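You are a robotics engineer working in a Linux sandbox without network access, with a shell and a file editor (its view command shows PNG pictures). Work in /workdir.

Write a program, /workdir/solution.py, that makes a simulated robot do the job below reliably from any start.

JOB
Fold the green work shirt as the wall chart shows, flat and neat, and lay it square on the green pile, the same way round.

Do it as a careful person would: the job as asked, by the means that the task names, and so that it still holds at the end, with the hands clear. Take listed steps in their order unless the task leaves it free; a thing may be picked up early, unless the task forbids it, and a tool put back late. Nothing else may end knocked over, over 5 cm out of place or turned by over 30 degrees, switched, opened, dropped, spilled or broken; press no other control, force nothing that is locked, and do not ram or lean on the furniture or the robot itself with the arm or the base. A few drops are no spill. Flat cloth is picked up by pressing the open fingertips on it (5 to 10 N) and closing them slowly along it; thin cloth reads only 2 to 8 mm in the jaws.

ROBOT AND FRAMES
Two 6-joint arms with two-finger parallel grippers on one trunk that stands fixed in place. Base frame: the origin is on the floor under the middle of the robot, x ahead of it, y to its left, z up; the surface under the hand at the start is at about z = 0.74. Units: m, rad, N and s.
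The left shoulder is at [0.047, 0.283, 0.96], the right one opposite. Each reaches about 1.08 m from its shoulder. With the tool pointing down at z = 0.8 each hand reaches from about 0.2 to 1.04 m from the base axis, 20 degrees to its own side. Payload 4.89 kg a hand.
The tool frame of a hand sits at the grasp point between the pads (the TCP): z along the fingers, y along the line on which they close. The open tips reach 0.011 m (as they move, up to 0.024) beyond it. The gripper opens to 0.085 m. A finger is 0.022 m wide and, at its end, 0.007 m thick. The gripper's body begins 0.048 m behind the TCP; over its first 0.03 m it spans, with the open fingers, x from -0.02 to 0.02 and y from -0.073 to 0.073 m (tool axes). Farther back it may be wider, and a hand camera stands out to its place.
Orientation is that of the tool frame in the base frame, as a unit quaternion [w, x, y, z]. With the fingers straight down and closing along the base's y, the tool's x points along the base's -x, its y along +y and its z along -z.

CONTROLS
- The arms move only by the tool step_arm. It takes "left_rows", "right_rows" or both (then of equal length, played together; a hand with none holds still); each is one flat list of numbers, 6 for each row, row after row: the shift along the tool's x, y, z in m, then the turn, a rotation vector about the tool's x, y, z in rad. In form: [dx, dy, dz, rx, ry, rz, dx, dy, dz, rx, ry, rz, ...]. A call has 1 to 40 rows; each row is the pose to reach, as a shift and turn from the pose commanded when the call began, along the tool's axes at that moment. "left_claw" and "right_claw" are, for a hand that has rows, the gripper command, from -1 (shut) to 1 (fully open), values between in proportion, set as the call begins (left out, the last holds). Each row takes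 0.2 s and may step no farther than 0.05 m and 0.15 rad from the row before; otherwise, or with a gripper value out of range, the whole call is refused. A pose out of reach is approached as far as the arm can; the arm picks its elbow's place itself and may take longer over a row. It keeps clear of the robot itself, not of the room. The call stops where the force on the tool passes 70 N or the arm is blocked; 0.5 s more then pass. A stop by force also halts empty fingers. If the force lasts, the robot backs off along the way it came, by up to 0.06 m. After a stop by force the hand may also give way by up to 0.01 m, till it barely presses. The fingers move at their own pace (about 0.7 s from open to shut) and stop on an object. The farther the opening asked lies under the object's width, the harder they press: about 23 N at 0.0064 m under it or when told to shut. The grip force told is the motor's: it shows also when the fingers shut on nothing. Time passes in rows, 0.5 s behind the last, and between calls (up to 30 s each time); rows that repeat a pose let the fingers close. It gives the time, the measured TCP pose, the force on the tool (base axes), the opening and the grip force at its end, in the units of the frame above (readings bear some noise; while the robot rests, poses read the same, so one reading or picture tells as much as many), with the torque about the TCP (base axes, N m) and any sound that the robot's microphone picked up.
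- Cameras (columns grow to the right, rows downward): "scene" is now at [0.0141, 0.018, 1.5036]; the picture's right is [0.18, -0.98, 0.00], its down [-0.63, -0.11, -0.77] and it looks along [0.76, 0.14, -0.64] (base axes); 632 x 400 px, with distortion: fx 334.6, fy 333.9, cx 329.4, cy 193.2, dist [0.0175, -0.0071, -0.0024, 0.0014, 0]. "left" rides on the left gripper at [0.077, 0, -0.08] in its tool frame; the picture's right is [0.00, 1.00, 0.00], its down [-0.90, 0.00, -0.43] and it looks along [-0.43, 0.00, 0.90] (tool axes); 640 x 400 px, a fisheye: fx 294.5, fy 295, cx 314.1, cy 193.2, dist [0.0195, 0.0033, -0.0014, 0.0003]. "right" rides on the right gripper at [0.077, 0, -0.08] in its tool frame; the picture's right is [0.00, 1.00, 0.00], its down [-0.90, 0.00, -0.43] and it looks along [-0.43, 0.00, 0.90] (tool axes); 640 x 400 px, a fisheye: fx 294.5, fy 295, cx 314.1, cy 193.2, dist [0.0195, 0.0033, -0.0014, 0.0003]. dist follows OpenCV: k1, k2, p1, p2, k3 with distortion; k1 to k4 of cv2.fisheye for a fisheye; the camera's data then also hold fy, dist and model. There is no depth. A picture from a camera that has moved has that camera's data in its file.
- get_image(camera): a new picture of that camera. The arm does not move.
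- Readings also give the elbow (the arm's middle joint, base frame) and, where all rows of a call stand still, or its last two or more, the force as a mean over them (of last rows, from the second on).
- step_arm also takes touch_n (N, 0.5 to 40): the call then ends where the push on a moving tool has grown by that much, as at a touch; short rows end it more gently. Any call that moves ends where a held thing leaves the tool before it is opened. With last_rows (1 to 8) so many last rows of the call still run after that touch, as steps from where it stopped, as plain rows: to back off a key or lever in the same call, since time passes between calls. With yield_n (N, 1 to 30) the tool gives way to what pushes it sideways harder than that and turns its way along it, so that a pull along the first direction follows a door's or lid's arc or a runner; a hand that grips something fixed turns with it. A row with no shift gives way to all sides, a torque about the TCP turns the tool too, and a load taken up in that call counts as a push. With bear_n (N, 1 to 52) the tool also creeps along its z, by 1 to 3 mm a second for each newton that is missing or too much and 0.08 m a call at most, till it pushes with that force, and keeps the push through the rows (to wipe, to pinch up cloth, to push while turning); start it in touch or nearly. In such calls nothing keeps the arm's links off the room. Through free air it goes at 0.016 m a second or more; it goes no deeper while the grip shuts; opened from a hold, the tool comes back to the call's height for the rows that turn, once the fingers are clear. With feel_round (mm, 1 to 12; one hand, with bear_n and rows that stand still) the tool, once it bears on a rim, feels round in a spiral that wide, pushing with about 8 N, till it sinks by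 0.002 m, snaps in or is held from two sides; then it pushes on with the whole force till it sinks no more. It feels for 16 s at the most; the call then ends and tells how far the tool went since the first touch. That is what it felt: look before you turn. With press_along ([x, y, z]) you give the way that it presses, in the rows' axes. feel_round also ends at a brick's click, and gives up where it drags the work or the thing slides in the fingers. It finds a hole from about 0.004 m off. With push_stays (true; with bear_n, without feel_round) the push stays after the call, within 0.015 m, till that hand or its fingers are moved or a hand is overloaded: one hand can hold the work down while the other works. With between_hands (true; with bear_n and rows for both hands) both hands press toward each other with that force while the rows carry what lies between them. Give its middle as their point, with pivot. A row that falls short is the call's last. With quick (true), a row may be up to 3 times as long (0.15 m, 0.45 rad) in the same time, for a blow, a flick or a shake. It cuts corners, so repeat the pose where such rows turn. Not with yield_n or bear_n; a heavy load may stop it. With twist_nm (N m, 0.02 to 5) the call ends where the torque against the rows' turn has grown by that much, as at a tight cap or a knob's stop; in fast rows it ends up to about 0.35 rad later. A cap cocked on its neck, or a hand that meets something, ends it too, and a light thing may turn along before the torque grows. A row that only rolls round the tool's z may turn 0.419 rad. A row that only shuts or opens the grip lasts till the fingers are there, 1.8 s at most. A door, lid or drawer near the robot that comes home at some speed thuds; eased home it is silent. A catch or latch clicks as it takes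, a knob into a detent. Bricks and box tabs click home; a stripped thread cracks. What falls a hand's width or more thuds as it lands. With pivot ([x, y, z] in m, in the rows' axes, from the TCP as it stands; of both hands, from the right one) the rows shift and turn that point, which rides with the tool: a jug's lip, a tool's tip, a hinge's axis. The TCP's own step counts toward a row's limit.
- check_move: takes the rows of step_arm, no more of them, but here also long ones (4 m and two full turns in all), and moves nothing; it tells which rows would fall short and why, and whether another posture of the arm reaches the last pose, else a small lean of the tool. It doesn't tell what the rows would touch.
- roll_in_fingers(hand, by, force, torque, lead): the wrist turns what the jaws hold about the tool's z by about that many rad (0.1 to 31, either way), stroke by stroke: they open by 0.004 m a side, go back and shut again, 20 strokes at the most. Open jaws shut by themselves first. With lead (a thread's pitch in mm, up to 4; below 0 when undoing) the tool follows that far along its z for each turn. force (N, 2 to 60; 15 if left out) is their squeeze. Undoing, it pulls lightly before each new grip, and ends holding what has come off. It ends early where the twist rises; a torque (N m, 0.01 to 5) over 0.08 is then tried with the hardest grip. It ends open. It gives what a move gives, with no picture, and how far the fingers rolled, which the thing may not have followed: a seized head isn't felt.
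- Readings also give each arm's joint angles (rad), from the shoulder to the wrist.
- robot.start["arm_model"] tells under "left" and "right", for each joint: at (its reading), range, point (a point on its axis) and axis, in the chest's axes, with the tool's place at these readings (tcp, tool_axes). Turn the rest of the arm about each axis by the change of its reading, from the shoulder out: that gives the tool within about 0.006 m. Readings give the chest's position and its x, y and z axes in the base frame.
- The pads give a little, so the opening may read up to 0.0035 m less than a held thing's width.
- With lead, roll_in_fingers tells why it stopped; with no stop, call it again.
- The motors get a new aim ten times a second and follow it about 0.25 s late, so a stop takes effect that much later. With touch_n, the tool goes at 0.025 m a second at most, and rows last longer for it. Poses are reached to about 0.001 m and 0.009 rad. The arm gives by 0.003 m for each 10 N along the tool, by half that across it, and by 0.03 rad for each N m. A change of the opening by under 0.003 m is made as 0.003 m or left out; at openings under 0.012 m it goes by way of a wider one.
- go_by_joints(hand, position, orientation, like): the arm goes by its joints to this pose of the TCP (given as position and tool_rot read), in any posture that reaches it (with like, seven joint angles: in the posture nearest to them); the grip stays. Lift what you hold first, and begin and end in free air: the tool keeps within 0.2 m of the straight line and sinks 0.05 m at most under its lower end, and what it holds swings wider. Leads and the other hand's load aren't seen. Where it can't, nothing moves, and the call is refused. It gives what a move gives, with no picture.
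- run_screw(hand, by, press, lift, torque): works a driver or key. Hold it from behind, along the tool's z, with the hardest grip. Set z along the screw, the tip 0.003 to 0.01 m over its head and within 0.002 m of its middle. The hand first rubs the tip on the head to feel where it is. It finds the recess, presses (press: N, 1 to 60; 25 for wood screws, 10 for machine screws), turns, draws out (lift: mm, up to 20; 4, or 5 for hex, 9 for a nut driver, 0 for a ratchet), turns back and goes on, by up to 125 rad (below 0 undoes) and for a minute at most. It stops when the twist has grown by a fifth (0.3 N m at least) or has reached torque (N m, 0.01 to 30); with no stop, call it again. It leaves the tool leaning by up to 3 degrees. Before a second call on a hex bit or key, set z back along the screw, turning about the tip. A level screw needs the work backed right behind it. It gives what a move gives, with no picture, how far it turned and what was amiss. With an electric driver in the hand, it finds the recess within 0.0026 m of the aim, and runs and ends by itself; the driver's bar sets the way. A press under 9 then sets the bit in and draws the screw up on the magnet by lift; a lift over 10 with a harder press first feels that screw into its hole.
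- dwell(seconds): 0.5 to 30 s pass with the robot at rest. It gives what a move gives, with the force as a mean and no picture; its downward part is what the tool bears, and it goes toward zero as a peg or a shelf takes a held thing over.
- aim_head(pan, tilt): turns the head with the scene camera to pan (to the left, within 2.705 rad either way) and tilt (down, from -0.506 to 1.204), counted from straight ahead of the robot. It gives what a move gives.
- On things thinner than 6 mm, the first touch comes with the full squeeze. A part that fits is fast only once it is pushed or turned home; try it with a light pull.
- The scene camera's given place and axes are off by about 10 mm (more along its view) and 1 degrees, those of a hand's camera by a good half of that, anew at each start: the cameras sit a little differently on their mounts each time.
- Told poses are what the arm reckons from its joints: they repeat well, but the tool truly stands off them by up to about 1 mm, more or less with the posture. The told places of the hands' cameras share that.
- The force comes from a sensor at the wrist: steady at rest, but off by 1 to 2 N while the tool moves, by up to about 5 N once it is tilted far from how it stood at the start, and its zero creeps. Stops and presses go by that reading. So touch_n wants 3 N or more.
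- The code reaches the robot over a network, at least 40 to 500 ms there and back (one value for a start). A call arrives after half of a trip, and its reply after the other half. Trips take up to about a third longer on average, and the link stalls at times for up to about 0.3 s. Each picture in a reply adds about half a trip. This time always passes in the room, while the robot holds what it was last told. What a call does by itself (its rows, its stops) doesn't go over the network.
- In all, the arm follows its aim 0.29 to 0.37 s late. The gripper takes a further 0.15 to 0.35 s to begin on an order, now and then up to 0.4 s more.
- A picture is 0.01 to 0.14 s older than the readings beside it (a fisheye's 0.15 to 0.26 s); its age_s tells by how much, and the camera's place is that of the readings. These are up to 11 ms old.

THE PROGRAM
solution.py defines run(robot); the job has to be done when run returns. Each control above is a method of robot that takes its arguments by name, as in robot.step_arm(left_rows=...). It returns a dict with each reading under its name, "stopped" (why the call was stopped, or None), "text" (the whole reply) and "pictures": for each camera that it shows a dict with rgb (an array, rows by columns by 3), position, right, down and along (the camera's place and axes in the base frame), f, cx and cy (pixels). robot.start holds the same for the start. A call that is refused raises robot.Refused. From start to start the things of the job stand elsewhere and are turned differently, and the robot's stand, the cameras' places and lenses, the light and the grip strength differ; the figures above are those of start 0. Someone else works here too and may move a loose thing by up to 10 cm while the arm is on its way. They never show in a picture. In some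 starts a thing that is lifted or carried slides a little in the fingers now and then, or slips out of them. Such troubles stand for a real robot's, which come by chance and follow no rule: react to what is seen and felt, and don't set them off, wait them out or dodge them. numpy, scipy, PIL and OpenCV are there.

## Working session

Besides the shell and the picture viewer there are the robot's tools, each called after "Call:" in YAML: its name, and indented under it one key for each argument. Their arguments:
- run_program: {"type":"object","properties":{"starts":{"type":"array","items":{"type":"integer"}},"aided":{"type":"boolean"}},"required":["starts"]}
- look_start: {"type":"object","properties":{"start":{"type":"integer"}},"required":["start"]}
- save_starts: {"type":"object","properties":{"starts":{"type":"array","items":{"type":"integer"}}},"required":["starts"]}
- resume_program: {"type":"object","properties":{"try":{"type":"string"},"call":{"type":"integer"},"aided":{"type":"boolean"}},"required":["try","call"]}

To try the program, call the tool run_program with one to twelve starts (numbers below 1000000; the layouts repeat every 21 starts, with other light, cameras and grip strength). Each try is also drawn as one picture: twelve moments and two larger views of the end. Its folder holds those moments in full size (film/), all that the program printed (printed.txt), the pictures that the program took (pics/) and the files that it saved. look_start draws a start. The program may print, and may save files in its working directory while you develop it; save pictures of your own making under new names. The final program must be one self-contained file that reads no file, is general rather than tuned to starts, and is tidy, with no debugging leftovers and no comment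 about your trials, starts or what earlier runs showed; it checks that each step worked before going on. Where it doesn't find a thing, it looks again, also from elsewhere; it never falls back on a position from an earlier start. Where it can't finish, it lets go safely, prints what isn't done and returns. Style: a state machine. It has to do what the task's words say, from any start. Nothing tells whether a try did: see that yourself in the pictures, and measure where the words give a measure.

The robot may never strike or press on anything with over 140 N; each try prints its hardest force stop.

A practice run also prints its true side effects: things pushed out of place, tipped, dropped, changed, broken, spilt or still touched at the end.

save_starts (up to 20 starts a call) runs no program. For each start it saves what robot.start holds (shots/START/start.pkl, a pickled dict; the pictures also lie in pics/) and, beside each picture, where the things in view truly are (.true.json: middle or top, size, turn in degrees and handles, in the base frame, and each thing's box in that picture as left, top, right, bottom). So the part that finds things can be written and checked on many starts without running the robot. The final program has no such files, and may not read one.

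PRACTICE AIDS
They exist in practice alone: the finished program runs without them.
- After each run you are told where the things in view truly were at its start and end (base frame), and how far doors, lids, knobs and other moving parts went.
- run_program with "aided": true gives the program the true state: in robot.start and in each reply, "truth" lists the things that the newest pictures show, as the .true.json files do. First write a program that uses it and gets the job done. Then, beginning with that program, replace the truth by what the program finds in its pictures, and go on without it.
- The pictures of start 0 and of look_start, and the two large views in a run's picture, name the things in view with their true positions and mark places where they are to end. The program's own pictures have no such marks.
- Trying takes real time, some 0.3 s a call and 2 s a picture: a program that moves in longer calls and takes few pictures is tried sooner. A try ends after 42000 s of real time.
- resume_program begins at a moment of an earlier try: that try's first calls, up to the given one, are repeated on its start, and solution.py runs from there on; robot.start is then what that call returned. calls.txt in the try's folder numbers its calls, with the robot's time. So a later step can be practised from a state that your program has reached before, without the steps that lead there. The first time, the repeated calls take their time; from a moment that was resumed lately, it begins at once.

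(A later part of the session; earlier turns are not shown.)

```bash
cd /workdir && sed -n 1,330p src/s4_states.py
```

```text
# ---------------------------------------------------------------- ways of the hands

QUARTER = np.pi / 2
CORNER_INSET, EDGE_INSET = 0.021, 0.018
LAY_SPEED = 0.25
NEAREST_X = 0.3


def vantage(hand, target, yaw=0.0, height=0.42):
    """An aim from which the hand's camera has a place in the middle of its clear field."""
    base, front = arm_base(hand)[:2], heading(yaw)
    place = base + unit(target - base) * np.clip(span(hand, target), 0.4, 0.76)
    ahead, aside = np.arctan(vec((target - place) @ front + 0.077, (target - place) @ left_of(front)) / (height + 0.1))
    return Aim(above(place, height), yaw, (ahead - 0.21) * front + aside / 2 * left_of(front))


class Hold:
    """Both hands on one edge of the cloth, the left one higher by rise. Its angle points from right to left."""

    def __init__(self, room, width, left_twist, right_twist, rise=0.0):
        self.room, self.width, self.twist = room, width, {LEFT: left_twist, RIGHT: right_twist}
        self.rise = {LEFT: rise, RIGHT: 0.0}

    def at(self, middle, height, angle=QUARTER, lean=(0.0, 0.0)):
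        half = np.sqrt(self.width ** 2 - self.rise[LEFT] ** 2) / 2 * heading(angle)
        places = {hand: middle + SIDE[hand] * half for hand in HANDS}
        return {hand: Aim(above(place, max(height + self.rise[hand], self.room.ground(place) + 0.022)),
                          angle + self.twist[hand], lean) for hand, place in places.items()}

    def lay(self, end, way, length, angle=QUARTER, floor=0.0, lean=0.0, drag=0.04, height=0.022):
        """Stops that lay a hanging sheet out along a way, trailing its lower edge by drag before it stays."""
        flat = length + 0.022 - height
        return [self.at(end - (flat + drag) * way, floor + length + 0.03, angle),
                self.at(end - (flat - 0.05) * way, floor + length - 0.03, angle),
                self.at(end - 0.4 * flat * way, floor + height + 0.44 * flat, angle),
                self.at(end - 0.05 * way, floor + height + 0.04, angle, -0.7 * lean * way),
                self.at(end, floor + height, angle, -lean * way)]


def fold_arc(room, grip, way, travel, end_height, lean):
    """Aims that carry a pinched edge over a fold, a given distance along a way."""
    aims = []
    for share in np.linspace(0, 1, 7)[1:]:
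        place = grip.position[:2] + way * travel / 2 * (1 - np.cos(np.pi * share))
        height = max(room.ground(place) + end_height, 0.38 * travel * np.sin(np.pi * share))
        aims.append(Aim(above(place, height), grip.yaw, -lean * way * share ** 1.5))
    return aims


def as_stops(paths):
    return [dict(zip(paths, aims)) for aims in zip(*paths.values())]


# ---------------------------------------------------------------- the job

class Job:
    """The state machine. Each state is a method that returns the next one, or None when all is done."""

    def __init__(self, robot):
        self.robot, self.room, self.eyes = robot, Room(), Eyes(robot)
        self.arms = Arms(robot, self.room)
        self.shirt_at, self.packet, self.pile_home = None, None, None
        self.keeper, self.slides = LEFT, 0

    def run(self):
        state, failures = self.survey, 0
        while state:
            if failures > MOST_FAILURES or state in (self.take_any, self.take_tail, self.take_packet, self.hand_over,
                                                     self.swap_hands) and self.arms.state['time'] > MOST_TIME:
                state = self.give_up
            try:
                state = state()
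            except (Trouble, Unlike, self.robot.Refused) as problem:
                print(f'{state.__name__}: {problem}')
                failures += 1
                state = self.recovery(state, problem)

    # -- helpers

    def spot(self, point, inward, inset, height=0.003, near=0.0):
        """A pinch at an inset from a tip or an edge, closing across the way into the cloth; deeper after a miss."""
        return Aim(above(point + (inset + 0.005 * self.arms.misses) * inward, height),
                   near + wrap(angle_of(inward) - near), level=True)

    def hanging(self, top, kind):
        """The depths under a point at which the head's camera sees a kind of surface, one for each small patch."""
        view, window = self.eyes.view('scene'), cells((-0.12, 0.1), (0.12, top[2] - TABLE), 0.005)
        points = (top + np.dstack([0 * window[..., 0], window * [1, -1]])).astype('f4')
        return window[opened(cv2.remap(view.kinds, *view.pixels(points), cv2.INTER_NEAREST) == kind, 1), 1]

    def look(self, targets, inward=0.0):
        """Views of a place by each of these hands, turned inward by an angle; they first let go of what they hold."""
        stop = {hand: vantage(hand, vec(*target), -SIDE[hand] * inward) for hand, target in targets.items()}
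        if any(hand in self.arms.shut or self.arms.height(hand) < 0.15 for hand in stop):
            self.arms.let_go(list(stop), [stop])
        else:
            self.arms.half_turns.update(dict.fromkeys(stop, 0.0))
            self.arms.move([stop], rest=2, opening=PINCH_OPENING)
        return [self.eyes.view(hand) for hand in stop]

    def inspect(self):
        """The shirt's shape where it was last known to lie, seen by both hands."""
        shape = Shape(self.look({hand: self.shirt_at + [0.0, 0.17 * SIDE[hand]] for hand in HANDS}, QUARTER), self.room)
        self.shirt_at = shape.middle
        return shape

    def middle_of_strip(self):
        room = self.room
        return vec(max(room.front + 0.3, 0.55), np.clip(-0.06, room.right + 0.17, room.left - 0.3))

    def hem_hold(self, width=0.42):
        return Hold(self.room, width, -0.75 * np.pi, -0.25 * np.pi)

    # -- states

    def survey(self):
        """Calibrate the hand cameras and find the table, the pile and the shirt."""
        room, views = self.room, [self.eyes.first[hand] for hand in HANDS]
        for aside in (0.0, -0.08, 0.08):
            for stop in ({LEFT: Aim((0.46, 0.24 + aside, 1.16), 0.0, (-0.22, 0.0)),
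                          RIGHT: Aim((0.52, -0.3 + aside, 1.18), 0.0, (-0.05, -0.1))},
                         {LEFT: Aim((0.6, 0.2 + aside, 1.12), -1.5),
                          RIGHT: Aim((0.6, -0.26 + aside, 1.12), 1.5, (0.0, -0.15))}):
                self.arms.move([stop], rest=3)
                views += [self.eyes.view(hand) for hand in HANDS]
            if calibrate(views, self.eyes.mounts) and find_room(views, room):
                room.pile = find_pile(views, cells((room.front, room.wall), (room.back, 0.3)))
            if room.pile:
                break
        else:
            raise Unlike('the pile is not in sight')
        room.right = float(room.pile.corners()[:, 1].max())
        find_clutter(views, room)
        self.shirt_at = Shape(views, room).middle
        self.robot.aim_head(pan=angle_of(self.middle_of_strip()), tilt=0.62)
        return self.take_heap

    def doubled_hold(self):
        """The hold in which the shirt hangs doubled, and the stop at which it is stretched."""
        hold = Hold(self.room, 0.5, -1.1 * np.pi, 0.0)
        return hold, hold.at(vec(max(self.room.front + 0.18, 0.46), self.middle_of_strip()[1] + 0.03), 0.54)

    def take_heap(self):
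        """The right hand takes the chest by its print, and the left hand the hem corner farthest from it."""
        shape = self.inspect()
        gear = shape.find_print(0.025)
        expect(gear is not None, 'the print does not show')
        tip, inward = shape.tip(lambda points: np.linalg.norm(points - gear.middle, axis=1), 0.03)
        away = unit(gear.middle - tip)
        rim = shape.tip(lambda points: points @ away)[0] - gear.middle
        chest = gear.middle + (rim / 2 if norm(rim) < 0.08 else 0.0)
        hang = self.doubled_hold()[1]
        self.arms.pinch({LEFT: self.spot(tip - TAB[1] * left_of(inward), heading(angle_of(inward) + TAB[2]), TAB[0], 0.004, near=-1.0),
                         RIGHT: self.spot(chest, -away, 0.0, 0.012, near=2.0)},
                        [hang, {**hang, LEFT: self.hem_hold().at(self.middle_of_strip(), 0.7)[LEFT]}], TAB[3])
        return self.lay_half_folded

    def lay_doubled(self, least):
        """Stretch the shirt between the hands and lay it down, what hangs lowest nearest to the robot."""
        arms, room, (hold, hang) = self.arms, self.room, self.doubled_hold()
        low = min(arms.height(hand) for hand in HANDS)
        arms.move([{hand: arms.here(hand).shifted(0, 0, max(low + 0.15 - arms.height(hand), 0)) for hand in HANDS},
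                   hang], 0.4, rest=2)
        hold.width = arms.stretch(0.82) - 0.005
        expect(hold.width > least, 'the hands do not hold the right places')
        y, height = (min(room.left - 0.09, 0.25), 0.022) if hold.width < 0.635 else (room.left + 0.03, 0.18)
        x = min(max(room.front + 0.08, 0.36) + 0.49 - height, farthest_x(LEFT, y, 1.0))
        arms.move(hold.lay(vec(x, y - hold.width / 2), vec(1.0, 0.0), 0.43, height=height), LAY_SPEED)

    def lay_half_folded(self):
        """Stretched from a hem corner to the chest or the collar, the shirt hangs with its other hem corner lowest."""
        self.lay_doubled(0.52)
        return self.take_second_corner

    def take_second_corner(self):
        arms, held = self.arms, self.arms.place(LEFT)
        shape = Shape(self.look({RIGHT: held + [arms.height(LEFT) - 0.32, -0.25]}), self.room)
        tip, inward = shape.tip(lambda points: points @ heading(0.9 * np.pi))
        expect(0.35 < norm(tip - held) + arms.height(LEFT) < 0.56, 'the second hem corner has not come out')
        arms.pinch({RIGHT: self.spot(tip, inward, CORNER_INSET)}, [self.hem_hold().at(self.middle_of_strip(), 0.7)])
        return self.hang_by_hem

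    def hang_by_hem(self):
        """Hung by both hem corners the shirt falls open; it is then laid chest up, hem toward the robot."""
        arms, hold, middle = self.arms, self.hem_hold(), self.middle_of_strip()
        line = arms.place(LEFT) - arms.place(RIGHT)
        between = (arms.place(LEFT) + arms.place(RIGHT)) / 2
        hold.width = min(hold.width, norm(line))
        lifted = hold.at((between + middle) / 2, 0.45, QUARTER + wrap(angle_of(line) - QUARTER) / 2)
        hold.width = 0.41
        arms.move([{hand: arms.here(hand).shifted(0, 0, 0.15) for hand in HANDS}, lifted, hold.at(middle, 0.76)], 0.4, rest=2)
        hold.width = arms.stretch(0.53)
        expect(0.4 < hold.width < 0.497, 'the hands do not hold the two hem corners')
        hold.width -= 0.005
        pale = self.hanging((arms.position[LEFT] + arms.position[RIGHT]) / 2, PALE)
        if (abs(pale - PRINT_AT - 0.02) < 0.1).sum() > 64:
            return self.swap_hands
        stops = hold.lay(vec(NEAREST_X, middle[1]), vec(-1.0, 0.0), COLLAR_AT, drag=0.06, height=0.14)
        arms.move(stops[:1], 0.35)
        arms.move(stops[1:], LAY_SPEED)
        return self.take_shoulder

    def side_hold(self, width=0.58):
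        """The hold by a hem corner and its shoulder, and where the hands' middle ends laying the shirt."""
        end = vec(max(self.room.front + 0.06, 0.39), self.room.left - 0.04 - width / 2)
        return Hold(self.room, width, -np.pi, 0.0, FIRST_RISE), end

    def take_shoulder(self):
        """The right hand moves from its corner to where the first side fold meets the shoulder."""
        arms, hem = self.arms, self.arms.place(LEFT)
        shape = Shape(self.look({RIGHT: hem + [0.46, -0.2]}), self.room)
        gear = shape.find_print(CLOTH_HEIGHT)
        expect(gear is not None, 'the chest does not show')
        up, left = vec(1.0, 0.0), vec(0.0, 1.0)
        collar = shape.tip(lambda points: points @ (up + 0.15 * left))[0]
        rim = shape.outline[shape.free & ((shape.outline - collar) @ left > 0.02)]
        rim = rim[abs(np.linalg.norm(rim - collar, axis=1) - COLLAR_TO_FOLD) < 0.003]
        expect(len(rim) and norm(collar - gear.middle - [COLLAR_AT - PRINT_AT, 0.07]) < 0.06,
               'the shoulder does not lie open')
        grip = self.spot(rim[np.argmax(rim @ up)], -up, EDGE_INSET, near=np.pi)
        hold, end = self.side_hold()
        stops = hold.lay(end, -up, 0.5)
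        arms.pinch({RIGHT: grip}, [stops[0], stops[-1]])
        return self.lay_face_down

    def lay_face_down(self):
        """Hung by hem corner and shoulder, the shirt is laid chest down, and that side is folded in."""
        arms, (hold, end) = self.arms, self.side_hold()
        line = arms.place(LEFT) - arms.place(RIGHT)
        between, angle = (arms.place(LEFT) + arms.place(RIGHT)) / 2, np.pi + wrap(angle_of(line) - np.pi)
        hold.width = min(norm(line), 0.57)
        goal = vec(self.middle_of_strip()[0] + 0.08, end[1] - 0.01)
        arms.move([hold.at(between + (goal - between) * share, height, angle + (QUARTER - angle) * share)
                   for share, height in ((0.0, 0.12), (0.25, 0.38), (0.6, 0.54), (1.0, 0.56))], 0.4, rest=2)
        hold, end = self.side_hold(arms.stretch(0.71) - 0.01)
        expect(0.57 < hold.width < 0.68, 'the hands do not hold hem corner and shoulder')
        across = vec(1.0, 0.0)
        stops = hold.lay(end, -across, 0.5, drag=0.02)
        shoulder, corner = stops[-1][RIGHT], stops[-1][LEFT]
        stops += [{RIGHT: shoulder, LEFT: Aim(above(corner.position[:2] + share * (FIRST_RISE + 0.01) * across, height),
                                              corner.yaw, -lean * across)}
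                  for share, height, lean in ((0.65, 0.052, 0.4), (1.0, 0.022, 0.6))]
        arms.move(stops[:1], 0.35)
        arms.move(stops[1:], LAY_SPEED)
        self.shirt_at = end + [0.2, -0.02]
        return self.smooth_first_side

    def measure_from_hem(self, shape):
        """For a shirt with its hem to the left: the near hem corner and the ways to the collar and across."""
        corner = shape.tip(lambda points: points @ vec(-1.0, 1.0))[0]
        point, up = shape.edge(corner, vec(0.0, -1.0), vec(-1.0, 0.0), 0.05, 0.5)
        across = left_of(up)
        hem = shape.profile(point, across, -up, 0.03, 0.25)
        expect(len(hem) >= 6, 'the hem is not in sight')
        return point - up * np.median(hem[:, 1]), up, across

    def smooth_first_side(self):
        """The left hand moves from the corner to the fold. Lifted by the fold, side and sleeve fall smooth."""
        arms, shoulder = self.arms, self.arms.place(RIGHT)
        shape = Shape(self.look({LEFT: self.shirt_at + [-0.05, 0.2]}, QUARTER), self.room)
        origin, up, across = self.measure_from_hem(shape)
        expect(0.3 < (shape.tip(lambda points: points @ (across - up))[0] - origin) @ across < 0.4,
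               'the first side is not folded in')
        grip = self.spot(origin + 0.016 * up, across, 0.015).turned(-QUARTER)
        hem = grip.position[:2]
        end = vec(min(hem[0], shoulder[0]) - 0.02, (hem[1] + shoulder[1]) / 2)
        stops = Hold(self.room, norm(hem - shoulder), -np.pi, 0.0).lay(end, vec(-1.0, 0.0), 0.24, lean=0.5, drag=0.025)
        arms.pinch({LEFT: grip}, [stops[0], stops[-1]])
        arms.move([{hand: arms.here(hand).shifted(0.03, 0, 0.05) for hand in HANDS}, *stops], LAY_SPEED)
        arms.strokes = dict.fromkeys(HANDS, vec(-0.05, 0.0, 0.0))
        return self.fold_second_side

    def fold_second_side(self):
        """The far hem corner and the far sleeve are carried over toward the robot."""
        shape = self.inspect()
        origin, up, across = self.measure_from_hem(shape)
        corner = shape.tip(lambda points: points @ (across - up))[0]
        sleeve = shape.tip(lambda points: points @ (across + 0.25 * up))
        expect(0.32 < (corner - origin) @ across < 0.4 and 0.41 < (sleeve[0] - origin) @ across < 0.56
               and not shape.find_print(CLOTH_HEIGHT), 'the shirt does not lie face down with one side in')
        grips = {LEFT: self.spot(corner + 0.014 * up, -across, 0.02, near=-np.pi).turned(QUARTER),
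                 RIGHT: self.spot(*sleeve, 0.024, near=np.pi).turned(-QUARTER)}
        stops = as_stops({hand: fold_arc(self.room, grip, -across,
                                         2 * ((grip.position[:2] - origin) @ across - STRIP_WIDTH) - SIDE_LOSS[hand], 0.024, 0.6)
                          for hand, grip in grips.items()})
        self.arms.pinch(grips, stops[2::3])
        self.arms.move(stops, LAY_SPEED)
        self.arms.strokes = dict.fromkeys(HANDS, np.r_[-0.05 * across, 0.0])
        self.shirt_at = origin + up * COLLAR_AT / 2 + across * STRIP_WIDTH / 2
        return self.fold_hem_up

    def fold_hem_up(self):
        """Both hem corners are carried over to the shoulders."""
        arms, shape = self.arms, self.inspect()
        origin, up, across = self.measure_from_hem(shape)
        widths = shape.profile(origin, up, across, 0.03, 0.45)[:, 1]
        expect(len(widths) >= 20 and np.percentile(abs(widths - STRIP_WIDTH), 90) < 0.035,
               'the sides are not folded to width')
        corners = [self.spot(shape.tip(lambda points: points @ (sign * across - up))[0], unit(up - sign * across), CORNER_INSET, 0.005)
                   for sign in (-1, 1)]
        hem_end = 2 * (COLLAR_AT - FOLDED_LENGTH)
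        plans = []
        for grips in (dict(zip(HANDS, corners)), dict(zip(HANDS, corners[::-1]))):
            paths = {hand: fold_arc(self.room, grip, up, hem_end - 2 * (grip.position[:2] - origin) @ up - HEM_LOSS, 0.035, HEM_LEAN)
                     for hand, grip in grips.items()}
            drag = max(0.0, *(span(hand, path[-1].position) - 1.03 for hand, path in paths.items())) * 1.15
            if drag:
                paths = {hand: [grips[hand].shifted(*(-up * (drag + 0.02)), 0.07 + 0.55 * drag)]
                         + [aim.shifted(*(-up * drag), 0) for aim in path[1:]] for hand, path in paths.items()}
            stops = as_stops(paths)
            plans.append((arms.choose_half_turns([grips, *stops[2::3]])[0] + 5 * drag, grips, stops, drag))
        _, grips, stops, drag = min(plans, key=lambda plan: plan[0])
        arms.pinch(grips, stops[2::3])
        arms.move([{hand: arms.here(hand).shifted(0, 0, 0.05) for hand in HANDS}, *stops], LAY_SPEED)
        self.shirt_at = origin + up * (COLLAR_AT - FOLDED_LENGTH / 2 - drag) + across * STRIP_WIDTH / 2
        return self.measure_packet

    def find_pile_again(self, views):
        """The pile may have been moved; keep the newer sight of it if it is a clear one."""
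        pile = self.room.pile
        gear = find_print(views, cells(pile.middle - 0.22, pile.middle + 0.22), pile.gear.height)
        if gear and gear.spin is not None:
            self.room.pile = pile.following(gear)

    def measure_packet(self):
        """Find the packet by its folded edge, and see whether both hands can lay it on the pile."""
        room = self.room
        views = self.look({LEFT: self.shirt_at + [0.0, 0.12],
```

```bash
cd /workdir && sed -n 331,600p src/s4_states.py
```

```text
                           RIGHT: (self.shirt_at + [0.0, -0.25] + room.pile.middle) / 2}, QUARTER)
        self.find_pile_again(views)
        shape = Shape(views, room)
        corner = shape.tip(lambda points: points @ vec(-1.0, 1.0))[0]
        point, across = shape.edge(corner, vec(1.0, 0.0), vec(0.0, 1.0), 0.03, 0.24)
        up = -left_of(across)
        sides = [shape.profile(point, up, sign * across, 0.02, 0.14)[:, 1] for sign in (-1, 1)]
        expect(min(len(side) for side in sides) >= 5, 'the packet is not in sight')
        near, far = -np.median(sides[0]), np.median(sides[1])
        expect(abs(far - near - STRIP_WIDTH) < 0.035, 'the packet is not of the right width')
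        self.shirt_at = point + across * (near + far) / 2 + up * FOLDED_LENGTH / 2
        self.packet = Box(self.shirt_at, angle_of(up), FOLDED_LENGTH, far - near)
        if norm(self.shift_into_reach()) < 0.025:
            return self.turn_over
        return self.make_room if self.lack_of_room() > 0.025 else self.fetch_pile

    def shift_into_reach(self):
        """How far the pile must be slid, first sideways and then toward the robot, for the left hand to reach over it."""
        room, pile = self.room, self.room.pile
        place, steps = pile.at(pile.length / 2, pile.width / 2 - TURN_INSET), np.arange(0.0, 0.5, 0.005)
        corners, shift = pile.corners(), vec(0.0, 0.0)
        for way, most in ((pile.across, room.left - 0.385 - corners[:, 1].max()),
                          (-pile.along, pile.middle[0] - pile.length / 2 - max(room.front - 0.09, 0.35))):
            if span(LEFT, place + shift) > 1.02:
                needed = next((step for step in steps if span(LEFT, place + shift + step * way) < 0.98), most)
                shift += max(min(needed, most), 0.0) * way
        return shift

    def lack_of_room(self):
        """How far the packet must go to the left to let the pile come into reach."""
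        pile_edge = self.room.pile.corners()[:, 1].max() + self.shift_into_reach()[1]
        corners = self.packet.corners()[:, 1]
        return min(pile_edge + 0.04 - corners.min(), self.room.left - 0.035 - corners.max())

    def folded_edge(self, inset):
        """Pinches across the packet's folded edge, at an inset from its sides, and the hold that they make."""
        packet = self.packet
        grips = {hand: self.spot(packet.at(-packet.length / 2, -SIDE[hand] * (packet.width / 2 - inset)), packet.along,
                                 0.012, 0.01, near=-QUARTER).turned(SIDE[hand] * QUARTER) for hand in HANDS}
        return grips, Hold(self.room, packet.width - 2 * inset, -np.pi, -2 * np.pi)

    def make_room(self):
        """The packet is drawn to the left by its folded edge."""
        packet, (grips, hold) = self.packet, self.folded_edge(0.04)
        start, lack = packet.at(0.012 - packet.length / 2, 0.0), self.lack_of_room()
        stops = [hold.at(start, 0.03, packet.angle + 3 * QUARTER),
                 hold.at(start + [0.0, lack - 0.015], 0.024, np.pi, (0.0, -0.5))]
        self.arms.pinch(grips, stops[1:])
        self.arms.move(stops, 0.2)
        self.arms.strokes = dict.fromkeys(HANDS, vec(0.0, 0.05, 0.004))
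        self.shirt_at = packet.middle + [0.0, lack]
        return self.measure_packet

    def slide_pile(self, shift, lean):
        """The right hand's open fingers push the pile square to one side, as far as the shift goes that way."""
        arms, pile = self.arms, self.room.pile
        expect(self.slides < 8, 'the pile does not go where it is pushed')
        self.slides += 1
        way, size = max(((sign * way, size) for way, size in ((pile.along, pile.length), (pile.across, pile.width))
                         for sign in (-1, 1)), key=lambda side: side[0] @ shift)
        touch, travel = pile.middle - (size / 2 + 0.011) * way, float(way @ shift)

        def at(distance, height):
            return {RIGHT: Aim(above(touch + distance * way, height), angle_of(way), lean * way, level=True)}
        arms.move([{LEFT: vantage(LEFT, vec(0.55, 0.35), -QUARTER)}])
        _, short, arms.half_turns = arms.choose_half_turns([at(-0.02, -0.002), at(travel, -0.002)])
        expect(short < 0.02, 'the side of the pile is out of reach')
        arms.move([at(0.0, 0.16), at(-0.02, 0.07), at(-0.02, -0.002)], 0.35, opening=FULL_OPENING)
        self.room.pile = pile.following(Print(pile.gear.middle + travel * way, pile.gear.height, pile.gear.spin))
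        arms.move([at(distance, -0.002) for distance in np.linspace(0, travel, 2 + int(travel / 0.06))], 0.1)
        arms.move([at(travel - 0.02, 0.004), at(travel - 0.03, 0.16)], 0.25)

    def fetch_pile(self):
        if self.pile_home is None:
            self.pile_home = self.room.pile.middle
        self.slide_pile(self.shift_into_reach(), 0.0)
        return self.measure_packet

    def turn_over(self):
        """Lifted by its folded edge, the packet is laid on the pile chest up, collar first."""
        arms, pile, packet = self.arms, self.room.pile, self.packet
        grips, hold = self.folded_edge(TURN_INSET)
        hold.width += TURN_SLACK
        start, angle = packet.at(-packet.length / 2, 0.0), packet.angle + 3 * QUARTER
        down = hold.lay(pile.at(TURN_BEHIND - pile.length / 2, 0.0), -pile.along, FOLDED_LENGTH - 0.02, pile.angle + QUARTER,
                        pile.gear.height, lean=0.5, drag=TURN_DRAG, height=0.026)
        over = start + 0.2 * packet.along
        lift = [hold.at(start + 0.04 * packet.along, 0.12, angle), hold.at(over, 0.44, angle),
                hold.at((over + pile.at(0.18, 0.0)) / 2, 0.45, (angle + pile.angle + QUARTER) / 2), down[0]]
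        arms.pinch(grips, [lift[1], down[0], down[-1]])
        arms.move(lift, 0.3, rest=2)
        arms.move(down[1:], 0.2)
        arms.strokes = dict.fromkeys(HANDS, np.r_[-0.06 * pile.along, -0.003])
        self.packet = pile
        return self.check

    def look_at_pile(self):
        middle = self.room.pile.middle
        return self.look({LEFT: middle + [-0.05, 0.3], RIGHT: middle})

    def check(self):
        """The print must lie flat and in the middle on top of the pile, and no cloth may hang out."""
        pile, views = self.room.pile, self.look_at_pile()
        grid = cells(pile.middle - 0.3, pile.middle + 0.3)
        gear = find_print(views, grid, pile.gear.height + 0.02)
        expect(gear and gear.spin is not None, 'the chest does not lie flat on top')
        out = footprint(views, grid, gear.height) & ~pile.covers(grid, 0.025)
        expect(abs(pile.local(gear.middle) - [-0.011, 0.0]).max() < 0.035 and out.sum() * CELL ** 2 < 0.001,
               'the shirt does not lie square on the pile')
        pile.gear = gear
        return self.return_pile

    def return_pile(self):
        """If the pile has been slid, it goes back to its place."""
        if self.pile_home is None or norm(self.pile_home - self.room.pile.middle) < 0.025:
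            print('The shirt lies folded on the pile.')
            return None
        self.slide_pile(self.pile_home - self.room.pile.middle, 0.5)
        self.find_pile_again(self.look_at_pile())
        return self.return_pile

    # -- when something goes wrong

    def recovery(self, state, problem):
        """The state to go on with after a problem."""
        arms = self.arms
        arms.strokes.clear()
        if state == self.survey:
            return self.give_up
        if state in (self.make_room, self.fetch_pile, self.turn_over):
            state = self.measure_packet
        if isinstance(problem, Missed) and arms.misses <= 2 or not isinstance(problem, Unlike) and not arms.shut and state in (
                self.fold_second_side, self.fold_hem_up, self.measure_packet, self.check, self.return_pile):
            return state
        arms.misses = 0
        if state == self.return_pile:
            return self.give_up
        if state == self.check:
            return self.take_packet
        held = [hand for hand in HANDS if arms.holds(hand)]
        if not held or state in (self.take_heap, self.take_any, self.take_second_corner):
            self.shirt_at = self.middle_of_strip()
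            return self.take_any
        if RIGHT in held and state in (self.hang_by_hem, self.swap_hands, self.fold_hem_up):
            return self.hand_over
        if state != self.lay_diagonal or self.keeper not in held:
            self.keeper = held[0]
        return self.take_tail

    def aside(self, hand):
        """A stop that takes a hand out of the other's way."""
        return {hand: Aim(above((0.5, self.middle_of_strip()[1] + 0.42 * SIDE[hand]), 0.42), -SIDE[hand] * QUARTER)}

    def hang_from(self, hand):
        """The other hand lets go, and the shirt is hung from this one alone."""
        arms, middle = self.arms, self.middle_of_strip()
        arms.let_go([OTHER[hand]], [self.aside(OTHER[hand])])
        arms.move([{hand: arms.here(hand).shifted(0, 0, max(0.3 - arms.height(hand), 0))}, self.hung(hand)], 0.4, rest=2)

    def hung(self, hand):
        return {hand: Aim(above(self.middle_of_strip() + [0.0, 0.04 * SIDE[hand]], 0.82), -SIDE[hand] * QUARTER)}

    def put_down(self, hand):
        """Lay the shirt down in the free strip, the held point at its near left."""
        self.hang_from(hand)
        middle = self.shirt_at = self.middle_of_strip()
        self.arms.move([{hand: Aim(above(middle + shift, height), -SIDE[hand] * QUARTER)}
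                        for shift, height in (((0.15, -0.02), 0.75), ((0.1, 0.0), 0.3), ((-0.18, 0.1), 0.03))], LAY_SPEED)

    def hand_over(self):
        """The right hand lays its hem corner down for the left hand to take."""
        self.put_down(RIGHT)
        return self.take_any

    def take_any(self):
        """Begin afresh: the left hand takes the shirt by the tip that points its way."""
        shape, front = self.inspect(), self.room.front
        tip, inward = shape.tip(lambda points: points @ heading(0.87 * np.pi) - (points[:, 0] < max(front + 0.015, 0.25)), 0.03)
        self.arms.move([self.aside(RIGHT)])
        self.arms.pinch({LEFT: self.spot(tip, inward, CORNER_INSET, 0.005, near=-1.0)},
                        [self.hung(LEFT), {LEFT: self.hem_hold().at(self.middle_of_strip(), 0.7)[LEFT]}])
        self.keeper = LEFT
        return self.take_tail

    def take_packet(self):
        """Begin afresh with a badly folded shirt that lies on or next to the pile."""
        chest = self.packet.at(0.04, 0.03)
        self.arms.let_go(HANDS)
        self.arms.move([self.aside(LEFT)])
        self.arms.pinch({RIGHT: self.spot(chest, vec(0.0, 1.0), 0.0, self.room.ground(chest, 0.0) + 0.012)}, [self.hung(RIGHT)])
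        self.keeper = RIGHT
        return self.take_tail

    def take_tail(self):
        """What hangs lowest from one hand is a hem corner or a sleeve: it is trailed out on the table."""
        arms, hand = self.arms, self.keeper
        self.hang_from(hand)
        length = self.hanging(arms.position[hand], GREEN).max(initial=0.4)
        start = vec(max(self.room.front + 0.04, 0.36), self.middle_of_strip()[1] - 0.04 * SIDE[hand])
        end = start + [0.34, 0.17 * SIDE[hand]]
        arms.move([{hand: Aim(above(start, min(length + 0.03, 0.8)), -SIDE[hand] * QUARTER)}], 0.35)
        arms.move([{hand: Aim(above(end, length - 0.27), -SIDE[hand] * QUARTER)}], LAY_SPEED)
        return self.pinch_tail

    def pinch_tail(self):
        """The free hand takes the tail. After two rounds the hands hold a hem corner and the opposite sleeve."""
        arms, hand, kept = self.arms, OTHER[self.keeper], self.arms.place(self.keeper)
        way = unit(vec(-2.0, SIDE[hand]))
        tip, inward = Shape(self.look({hand: kept + 0.33 * way}), self.room).tip(lambda points: points @ way)
        long = arms.height(self.keeper) > 0.39
        arms.pinch({hand: self.spot(tip, inward, CORNER_INSET, 0.004, near=-SIDE[hand])},
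                   [self.doubled_hold()[1] if long else self.hung(hand)])
        self.keeper = hand
        return self.lay_diagonal if long else self.take_tail

    def lay_diagonal(self):
        self.lay_doubled(0.68)
        return self.take_collar

    def take_collar(self):
        """With the diagonal laid down, the tip on the near right is the collar, if the left hand has the hem."""
        arms = self.arms
        shape = Shape(self.look({RIGHT: arms.place(LEFT) + [-0.22, -0.5]}), self.room)
        tip, inward = shape.tip(lambda points: points @ heading(-0.886 * np.pi))
        arms.pinch({RIGHT: self.spot(tip, inward, CORNER_INSET, 0.004, near=1.0)}, [self.doubled_hold()[1]])
        return self.lay_half_folded

    def swap_hands(self):
        """The chest faces the robot: the hem is laid down lengthwise, so that the hands can change corners."""
        hold, middle = self.hem_hold(), self.middle_of_strip()
        self.shirt_at = middle = vec(max(self.room.front + 0.29, 0.56), middle[1])
        self.arms.move([hold.at(middle + [0.0, -0.05], 0.7, 0.0)], 0.3)
        self.arms.move([hold.at(middle + [0.0, aside], height, 0.0) for aside, height in ((-0.07, 0.24), (0.15, 0.03))], LAY_SPEED)
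        return self.take_hem

    def take_hem(self):
        shape = self.inspect()
        self.arms.pinch({hand: self.spot(*shape.tip(lambda points: points @ vec(-0.6 * SIDE[hand], 1.0)), CORNER_INSET,
                                         near=-1.0 if hand == LEFT else 4.0) for hand in HANDS},
                        [self.hem_hold().at(self.middle_of_strip(), 0.7)])
        return self.hang_by_hem

    def give_up(self):
        """Set down what is held and take the hands away."""
        print('Not done: the shirt does not lie folded and square on the pile.')
        try:
            for hand in HANDS:
                if self.arms.holds(hand) and self.arms.height(hand) > 0.1:
                    self.put_down(hand)
                    break
            self.arms.let_go(HANDS)
        except (Trouble, Unlike, self.robot.Refused) as problem:
            print(f'letting go: {problem}')


TAB = (0.015, 0.008, -0.1, 0.036)
MOST_FAILURES, MOST_TIME = 6, 400
FIRST_RISE, STRIP_WIDTH, SIDE_LOSS, HEM_LOSS, HEM_LEAN = 0.055, 0.275, {LEFT: 0.035, RIGHT: 0.035}, 0.02, 0.5
TURN_INSET, TURN_SLACK, TURN_BEHIND, TURN_DRAG = 0.055, 0.0, 0.03, 0.005


def run(robot):
    Job(robot).run()
```

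```bash
cd /workdir && cat src/s9_debug.py src/variants.py dev/mkdebug.py build.sh; cat sim/go.py; cat sim/four.sh; cat dev/rv.py
```

```text
# ================================================================ practice only
import time as _time
_LOG = open('log.txt', 'w')
_T0 = _time.time()
_NOW = {'state': 'start', 'n': 0}
exec(_VARIANTS)


def log(*a):
    print(*a, file=_LOG, flush=True)


def _r(v, k=3):
    return np.round(np.asarray(v, float), k).tolist()


class Logged:
    def __init__(self, robot):
        self.r, self.start, self.Refused, self.last = robot, robot.start, robot.Refused, None
        self.note('start', robot.start, {})

    def note(self, name, r, k):
        extra = {a: b for a, b in k.items() if not a.endswith('_rows')}
        rows = max([len(b) // 6 for a, b in k.items() if a.endswith('_rows')] + [0])
        log(f"#{_NOW['n']} {_NOW['state']} {name} rows={rows} {extra} t={r.get('time')} wall={_time.time() - _T0:.0f} stopped={r.get('stopped')}")
        if name == 'step_arm':
            for h in HANDS:
                if h + '_rows' in k:
                    log('    ', h, _r(r[h + '_position'], 4), 'F', _r(r[h + '_wrist_force'], 1), 'w', r[h + '_gripper_width'])
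        for t in r.get('truth') or []:
            if t['name'] == 'green work shirt' and t != self.last or name == 'start' and 'green' in t['name']:
                self.last = t
                log('     T', {a: b for a, b in t.items() if a != 'box'})

    def __getattr__(self, name):
        def call(**k):
            try:
                r = getattr(self.r, name)(**k)
            except self.Refused as e:
                log('REFUSED', name, e)
                raise
            _NOW['n'] += 1
            self.note(name, r, k)
            return r
        return call


def expect(condition, otherwise):
    if not condition:
        log('UNLIKE', otherwise)
        if not any(k in otherwise for k in LAX):
            raise Unlike(otherwise)


def _wrap_state(name):
    f = getattr(Job, name)

    def g(self):
        _NOW['state'] = name
        log('=====', name, self.arms.state['time'])
        if self.arms.state['time'] > STOP_AT or name == UNTIL:
            print('stopped before', name)
            return None
        if FORCE == 'tail' and name == 'lay_half_folded' and not _NOW.get('forced'):
            _NOW['forced'] = 1
            raise Unlike('forced')
        try:
            return f(self)
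        except (Trouble, Unlike) as e:
            if isinstance(e, Unlike) and name in END_ON:
                print('ended in', name, e)
                return None
            raise
        except Exception as e:
            import traceback
            log(traceback.format_exc())
            raise Unlike('crash ' + repr(e))
    g.__name__ = name
    setattr(Job, name, g)


for _n in 'survey take_heap take_any take_packet take_tail pinch_tail lay_diagonal take_collar hand_over take_hem lay_half_folded take_second_corner hang_by_hem swap_hands take_shoulder lay_face_down smooth_first_side fold_second_side fold_hem_up measure_packet make_room fetch_pile turn_over check return_pile'.split():
    if hasattr(Job, _n):
        _wrap_state(_n)

_look, _move, _pinch, _stretch = Job.look, Arms.move, Arms.pinch, Arms.stretch
_LATE = ('fold_second_side', 'fold_hem_up', 'turn_over', 'square_up')


def _look2(self, targets, inward=0.0):
    if _NOW['state'] in _LATE:
        for h in targets:
            if h in self.arms.shut:
                self.robot.get_image(camera=h)
    views = _look(self, targets, inward)
    if _NOW['state'] in _LATE:
        self.robot.get_image(camera='scene')
        if CLOSE:
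            at = self.packet.middle if _NOW['state'] == 'square_up' else self.shirt_at
            d = 0.2 if _NOW['state'] in _LATE[:2] else 0.14
            stop = {h: vantage(h, at + [0.0, d * SIDE[h]], -SIDE[h] * QUARTER, 0.24) for h in HANDS
                    if span(h, at + [0.0, d * SIDE[h]]) < 0.95}
            back = {h: self.arms.here(h) for h in stop}
            _move(self.arms, [stop], rest=2)
            for h in stop:
                self.robot.get_image(camera=h)
            if len(stop) == 2 and _NOW['state'] == 'square_up':
                _move(self.arms, [back])
    return views


def _move2(self, stops, *a, **k):
    _move(self, stops, *a, **k)
    if len(self.shut) and _NOW['state'] in ('hang_by_hem', 'lay_face_down', 'lay_diagonal', 'swap_hands') + _LATE:
        self.robot.get_image(camera='scene')


def _pinch2(self, spots, *a, **k):
    log('     pinch', {h: (_r(a.position), round(a.yaw, 2)) for h, a in spots.items()})
    _pinch(self, spots, *a, **k)


def _stretch2(self, most):
    r = _stretch(self, most)
    log('     stretch', round(r, 4))
    return r


_hanging = Job.hanging


def _hanging2(self, top, kind):
    d = _hanging(self, top, kind)
    log('     hanging', kind, len(d), _r(np.percentile(d, [0, 50, 100])) if len(d) else None)
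    if FORCE == 'swap' and kind == PALE and not _NOW.get('forced'):
        _NOW['forced'] = 1
        return np.full(100, PRINT_AT)
    return d


Job.hanging = _hanging2
Job.look, Arms.move, Arms.pinch, Arms.stretch = _look2, _move2, _pinch2, _stretch2


def run(robot):
    key = round(robot.start['left_position'][0], 4)
    globals().update(COMMON)
    globals().update(VARIANTS.get(key, {}))
    log('variant', VARIANTS.get(key))
    job = Job(Logged(robot))
    job.run()
    r = job.room
    log('room', {k: round(v, 3) for k, v in vars(r).items() if k != 'pile'}, r.pile and (_r(r.pile.middle), r.pile.angle, r.pile.length))
COMMON=dict(LAX=('width','one side in'),END_ON=('square_up',),STOP_AT=185,UNTIL=None,CLOSE=True,MOST_FAILURES=6,MOST_TIME=170,MOST_PULLS=3,PRINT_SPIN=-0.15,FORCE=None)
A,B,C=(0.015,0.008,-0.1,0.036),(0.013,0.002,-0.1,0.045),(0.016,0.003,-0.15,0.04)
_V={3:('twist','edge',.9,A),4:('lean','lean',.9,B),8:('edge','corner',.3,C),13:('twist','edge',.3,A),17:('lean','corner',.9,B),18:('edge','edge',.9,C),20:('twist','corner',.3,B),0:('lean','edge',.3,A),19:('edge','lean',.9,B),12:('twist','lean',.3,C),1:('lean','edge',.9,A),5:('lean','lean',.9,C)}
V={n:dict(SIDE_WAY=a,TURN_WAY=b,HEM_LEAN=c,TAB=d) for n,(a,b,c,d) in _V.items()}
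V[5]['FORCE']='tail'; V[13]['FORCE']='swap'
import pickle
G={}; exec(open('/workdir/src/variants.py').read(),G)
V={round(pickle.load(open(f'/workdir/shots/{n}/start.pkl','rb'))['left_position'][0],4):v for n,v in G['V'].items()}
assert len(V)==len(G['V'])
d=open('/workdir/src/s9_debug.py').read().replace('exec(_VARIANTS)',f"VARIANTS = {V!r}\nCOMMON = {G['COMMON']!r}")
open('/workdir/solution.py','w').write(open('/workdir/built.py').read()+d); print('starts',list(G['V']))
#!/bin/bash
# build.sh [debug|final]
cd /workdir; cat src/s1_geom.py src/s2_vision.py src/s3_motion.py src/s4_states.py > /workdir/built.py
if [ "$1" = debug ]; then python dev/mkdebug.py; elif [ "$1" = final ]; then cp built.py solution.py; fi
"""go.py starts [key=value ...]: run the sources in my simulator. begin=/until= state names, every= film period, view="""
import sys,time,subprocess,traceback,io,contextlib,copy
from world import *
STATES='survey take_heap take_any take_packet take_tail pinch_tail lay_diagonal take_collar hand_over take_hem lay_half_folded take_second_corner hang_by_hem swap_hands take_shoulder lay_face_down smooth_first_side fold_second_side fold_hem_up measure_packet make_room fetch_pile turn_over check return_pile'.split()
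TAB=(-.222,.016)
class Until(BaseException): pass
def freeze(o,G):
    if type(o).__name__ in G and isinstance(G[type(o).__name__],type) and type(o).__module__=='builtins' or type(o).__name__ in('Box','Print','Room','Arms','Eyes','View','Job','Hold','Aim'):
        return ('__obj__',type(o).__name__,{k:freeze(v,G) for k,v in o.__dict__.items() if k not in('robot','room','shape') and not callable(v)})
    if type(o) is dict: return {k:freeze(v,G) for k,v in o.items()}
    return o
def thaw(o,G):
    if isinstance(o,tuple) and len(o)==3 and isinstance(o[0],str) and o[0]=='__obj__':
        x=G[o[1]].__new__(G[o[1]]); x.__dict__.update({k:thaw(v,G) for k,v in o[2].items()}); return x
    if type(o) is dict: return {k:thaw(v,G) for k,v in o.items()}
    return o
def folds(s):
    c=s.c; x=c.x[:,:2]; uv=c.uv; out=[]
    a,b=c.at(0,.36),c.at(0,.62); up=unit(x[b]-x[a]); ac=left_of(up)
    for y in(.03,.2,.36,.5,.6):
        k=np.where(abs(uv[:,1]-y)<.012)[0]; r=x[k]@ac; out.append('%.0f..%.0f(%.0f)'%(uv[k[r.argmin()],0]*1000,uv[k[r.argmax()],0]*1000,np.ptp(r)*1000))
    t=x@up; return ' '.join(out)+' len %.0f top %.0f'%(np.ptp(t)*1000,(c.x[:,2].max()-.74)*1000)
def trial(n,cheat=True,slips=(),seed=None,par={},over={},verbose=True,film=True,mut=.5,begin=None,until=None,every=0,view='top',zoom=1.6,tag='',skip=0,lax=True,debug=False):
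    G={}; exec(compile(''.join(open('/workdir/src/'+f).read() for f in('s1_geom.py','s2_vision.py','s3_motion.py','s4_states.py')),'/workdir/built.py','exec'),G); G.update(over)
    if debug:
        os.chdir('/tmp'); G={}; exec(compile(open('/workdir/solution.py').read(),'/workdir/solution.py','exec'),G); lax=False
    if lax:
        def expect(c,m):
            if not c:
                print('       UNLIKE',m)
                if not any(k in m for k in('width','one side in')): raise G['Unlike'](m)
        G['expect']=expect
    out='/tmp/sim%d%s'%(n,tag); os.makedirs(out,exist_ok=True); s=Sim(n,out=out,seed=seed,par=par,mut=mut); J=G['Job']; job=J(s); log=[]
    if begin:
        sd,jd,rd=pickle.load(open(f'{out}/{begin}.pkl','rb')); s.__dict__.update(sd); s.film=[]; s.warn=[]; job.__dict__.update(thaw(jd,G).__dict__); job.room=job.arms.room=thaw(rd,G); job.arms.robot=job.eyes.robot=s
        s.par.update(par); s.mut=mut; s.boxes()
    s.slips=list(slips); t00=s.t
    def centre(): x=s.c.x[:,:3]; return (x.max(0)+x.min(0))/2
    if every:
        tick=s.tick; nxt=[s.t+skip]
        def tk():
            tick()
            if s.t>=nxt[0] and s.quiet<5:
                nxt[0]=s.t+every
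                for v in view.split(','): s.snap(log[-1],v,at=centre(),zoom=zoom)
        s.tick=tk
    def wrapstate(name):
        f=getattr(J,name)
        def g(self,*a):
            if name not in log and name!=begin and name!='survey' and not debug:
                pickle.dump(({k:v for k,v in s.__dict__.items() if not callable(v) and k not in('film','ray','wood','start')},freeze(job,G),freeze(job.room,G)),open(f'{out}/{name}.pkl','wb'))
            if verbose: print('%6.1f %s'%(s.t,name),folds(s) if name in('smooth_first_side','fold_second_side','fold_hem_up','turn_over') else s.score() if name=='check' else '')
            if name==until and log: raise Until
            log.append(name)
            try: return f(self,*a)
            finally:
                if film and not every and name not in('survey','take_heap'): s.snap(name)
        g.__name__=name; setattr(J,name,g)
    for name in STATES:
        if hasattr(J,name): wrapstate(name)
    if begin: J.survey=lambda self:getattr(self,begin)
    ld=J.lay_doubled; J.lay_doubled=lambda self,least:ld(self,least*.9)
    st=G['Arms'].stretch; fresh=[1] if begin and begin not in('take_heap','lay_half_folded') else []
    def stretch(self,most):
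        if cheat and log[-1]=='lay_half_folded' and not fresh:
            fresh.append(1); s.cheating=False; c=s.c; a,b=vec(*TAB),vec(0,.50); c.w[:]=1; c.v[:]=0
            pl,pr=[s.pose[h][0]+s.pose[h][1][:,2]*.018 for h in HANDS]; e=unit(b-a); t=(c.uv-a)@e/norm(b-a); r=(c.uv-a)@left_of(e)
            E=pr-pl; N=unit(np.cross([0,0,1],E)); c.x[:,:3]=pl+t[:,None]*E+np.outer(r*.6,N)+np.outer(-.8*abs(r)-.10*np.sin(np.pi*np.clip(t,0,1)),[0,0,1]); c.p[:]=c.x
            for h,uv in((LEFT,a),(RIGHT,b)):
                k=np.where(np.linalg.norm(c.uv-uv,axis=1)<.018)[0]; p,R=s.pose[h]; c.w[k]=0; q=(c.x[k,:3]-p)@R
                s.grip[h]=dict(k=k,fixed=q); s.minw[h]=s.wid[h]=.004
            t0=s.t
            for d,T in((400,.3),(60,.6),(15,1.),(3,.5)): c.damp=d; s.quiet=-200; s.idle(T)
            s.quiet=0; s.t=t0
        if cheat and log[-1]=='hang_by_hem' and all(s.grip.values()):
            c=s.c; us={h:c.uv[s.grip[h]['k']].mean(0) for h in HANDS}
            if all(abs(u[0])>.19 and u[1]<.05 for u in us.values()):
                a,b=[vec(np.sign(us[h][0])*.232,.006) for h in HANDS]; c.w[:]=1; c.v[:]=0
                pl,pr=[s.pose[h][0]+s.pose[h][1][:,2]*.015 for h in HANDS]; t=(c.uv[:,0]-a[0])/(b[0]-a[0]); E=pr-pl; N=unit(np.cross([0,0,1],E)); sg=s.rg.choice([-1,1])
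                c.x[:,:3]=pl+t[:,None]*E+np.outer(-(c.uv[:,1]-.006),[0,0,1])+np.outer(sg*.08*np.sin(np.pi*np.clip(t,-.2,1.2)),N); c.p[:]=c.x
                for h,uv in((LEFT,a),(RIGHT,b)):
                    k=np.array([c.at(*uv)]); p,R=s.pose[h]; c.w[k]=0; s.grip[h]=dict(k=k,fixed=vec(0,0,.015)[None])
                t0=s.t
                for d,T in((400,.3),(60,.6),(15,1.),(3,.5)): c.damp=d; s.quiet=-200; s.idle(T)
                s.quiet=0; s.t=t0
        r=st(self,most)
        if verbose: print('       stretch %.3f'%r,{h:s.c.uv[s.grip[h]['k']].mean(0).round(3) for h in HANDS if s.grip[h]})
        if film and not every and log[-1]!='lay_half_folded': s.snap('stretch','front')
        return r
    G['Arms'].stretch=stretch
    if cheat and not fresh:
        close=s.close; done=set(); s.cheating=True
        def cl(h):
            if log[-1]=='take_heap' and h not in done and not fresh:
                done.add(h); c=s.c; p,R=s.pose[h]; k=np.argsort(np.linalg.norm(c.x[:,:3]-p,axis=1))[:3] if h==RIGHT else np.array([c.at(*TAB)])
                s.grip[h]=dict(k=k,fixed=(c.x[k,:3]-p)@R*.3+[0,0,.012]); c.w[k]=0; s.minw[h]=.004
            else: close(h)
        s.close=cl
    t=time.time()
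    try:
        if debug: G['Job']=lambda r:(job.__init__(r),job)[1]; G['run'](s)
        else: job.run()
    except Until: pass
    except Exception: traceback.print_exc()
    r=job.room
    if verbose and not begin: print('room',np.round([r.front-s.xf,r.back-s.xf-.8,r.wall-s.yw,r.left-s.yp,r.tall-s.yp],3),'pile',r.pile and (r.pile.middle-s.pile[0]).round(3),r.pile and round(r.pile.angle-s.pile[1],3))
    s.idle(1); print(n,log[-1],s.score() if not until else folds(s),'wall %.0f'%(time.time()-t),s.warn,flush=True); s.snap('end',at=centre(),zoom=2 if not until else zoom); s.snap('end','iso',at=centre(),zoom=2 if not until else zoom)
    pickle.dump(s.film,open(out+'/film.pkl','wb'))
    sheet(s.film[-20:],'/workdir/pics/s%d.png'%n,4 if len(s.film)<=16 else 5); return s,job,G
if __name__=='__main__':
    subprocess.run('/workdir/build.sh')
    def val(x):
        try: return eval(x,{})
        except Exception: return x
    kw={a.split('=')[0]:val(a.split('=',1)[1]) for a in sys.argv[2:]}
    for n in eval('['+sys.argv[1]+']'): trial(n,**kw)
#!/bin/bash
# four.sh "a,b" "c,d" args...
a=$1; b=$2; shift; shift
(python go.py $a "$@" > /tmp/o1 2>&1 & python go.py $b "$@" > /tmp/o2 2>&1; wait); cat /tmp/o1 /tmp/o2 | grep -v '^ *[0-9.]* [a-z_]* $\|^room\|0.52[0-9] {\|^Not done' | cut -c1-220
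"""Helpers to look at a real run with the program's own vision."""
import sys,re,ast,glob,json; sys.path.insert(0,'/workdir/dev')
from util import load,save
from pm import files,sheet
exec(open('/workdir/built.py').read())
class Run:
    def __init__(s,run):
        s.run=run; s.F=files(run); d=f'/workdir/runs/{run}'; s.M={c:np.zeros(6) for c in('left','right','scene')}
        s.first={c:View(c,load(f'{d}/pics/000_{c}'),s.M[c]) for c in s.M}
        s.T={}; s.pinch={}; s.state={}; s.cam={}; n=0; s.piles=[]; s.pos={}
        for l in open(d+'/log.txt'):
            m=re.match(r'#(\d+) (\S+)',l)
            if m:
                n=int(m[1]); s.state[n]=m[2]
                if n-1 in s.T: s.T[n]=s.T[n-1]
            if l.startswith('     T'):
                t=ast.literal_eval(l[7:])
                if 'own_corners' in t: s.T[n]=t
                else: s.piles.append(t)
            if l.startswith('     pinch'): s.pinch[n+1]=ast.literal_eval(l[11:])
        V=[s.first[h] for h in HANDS]+[s.view(k) for k in sorted(s.F)[:4]]
        calibrate(V,s.M); r=s.room=Room(); find_room(V,r); r.pile=find_pile(V,cells((r.front,r.wall),(r.back,.3))); r.right=float(r.pile.corners()[:,1].max()); find_clutter(V,r); s.V=V
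    def view(s,n):
        c=s.F[n][:-4].split('_')[-1]; return View(c,load(s.F[n][:-4]),s.M[c],s.first[c].wood)
    def pics(s,state): return [n for n in sorted(s.F) if s.state[n]==state]
class Top:
    """Top view (x up, y left) of one picture around a place."""
    def __init__(s,v,mid,half,h=.004,px=400,gain=1.):
        s.mid,s.half,s.px=vec(*mid[:2]),half,px; s.k=px/(2*half); t=(px/2-np.arange(px))/s.k
        g=np.stack(np.meshgrid(s.mid[0]+t,s.mid[1]+t,indexing='ij'),-1).astype('f4'); u,w=v.pixels(np.dstack([g,np.full((px,px),TABLE+h,'f4')]))
        s.im=np.ascontiguousarray(np.clip(cv2.remap(v.picture['rgb'],u,w,cv2.INTER_CUBIC)*gain,0,255).astype('u1')[...,::-1])
    def p(s,q): return (int(round(s.px/2-(q[1]-s.mid[1])*s.k)),int(round(s.px/2-(q[0]-s.mid[0])*s.k)))
    def dot(s,q,c=(0,0,255),r=3): cv2.circle(s.im,s.p(q),r,c,-1)
    def line(s,a,b,c=(0,255,255)): cv2.line(s.im,s.p(a),s.p(b),c,1)
    def grip(s,pos,yaw,op=.045):
        for g in(-1,1): m=vec(*pos[:2])+g*left_of(heading(yaw))*op/2; s.line(m-.011*heading(yaw),m+.011*heading(yaw))
    def text(s,t): cv2.putText(s.im,t,(4,16),0,.5,(0,255,255),1)
```

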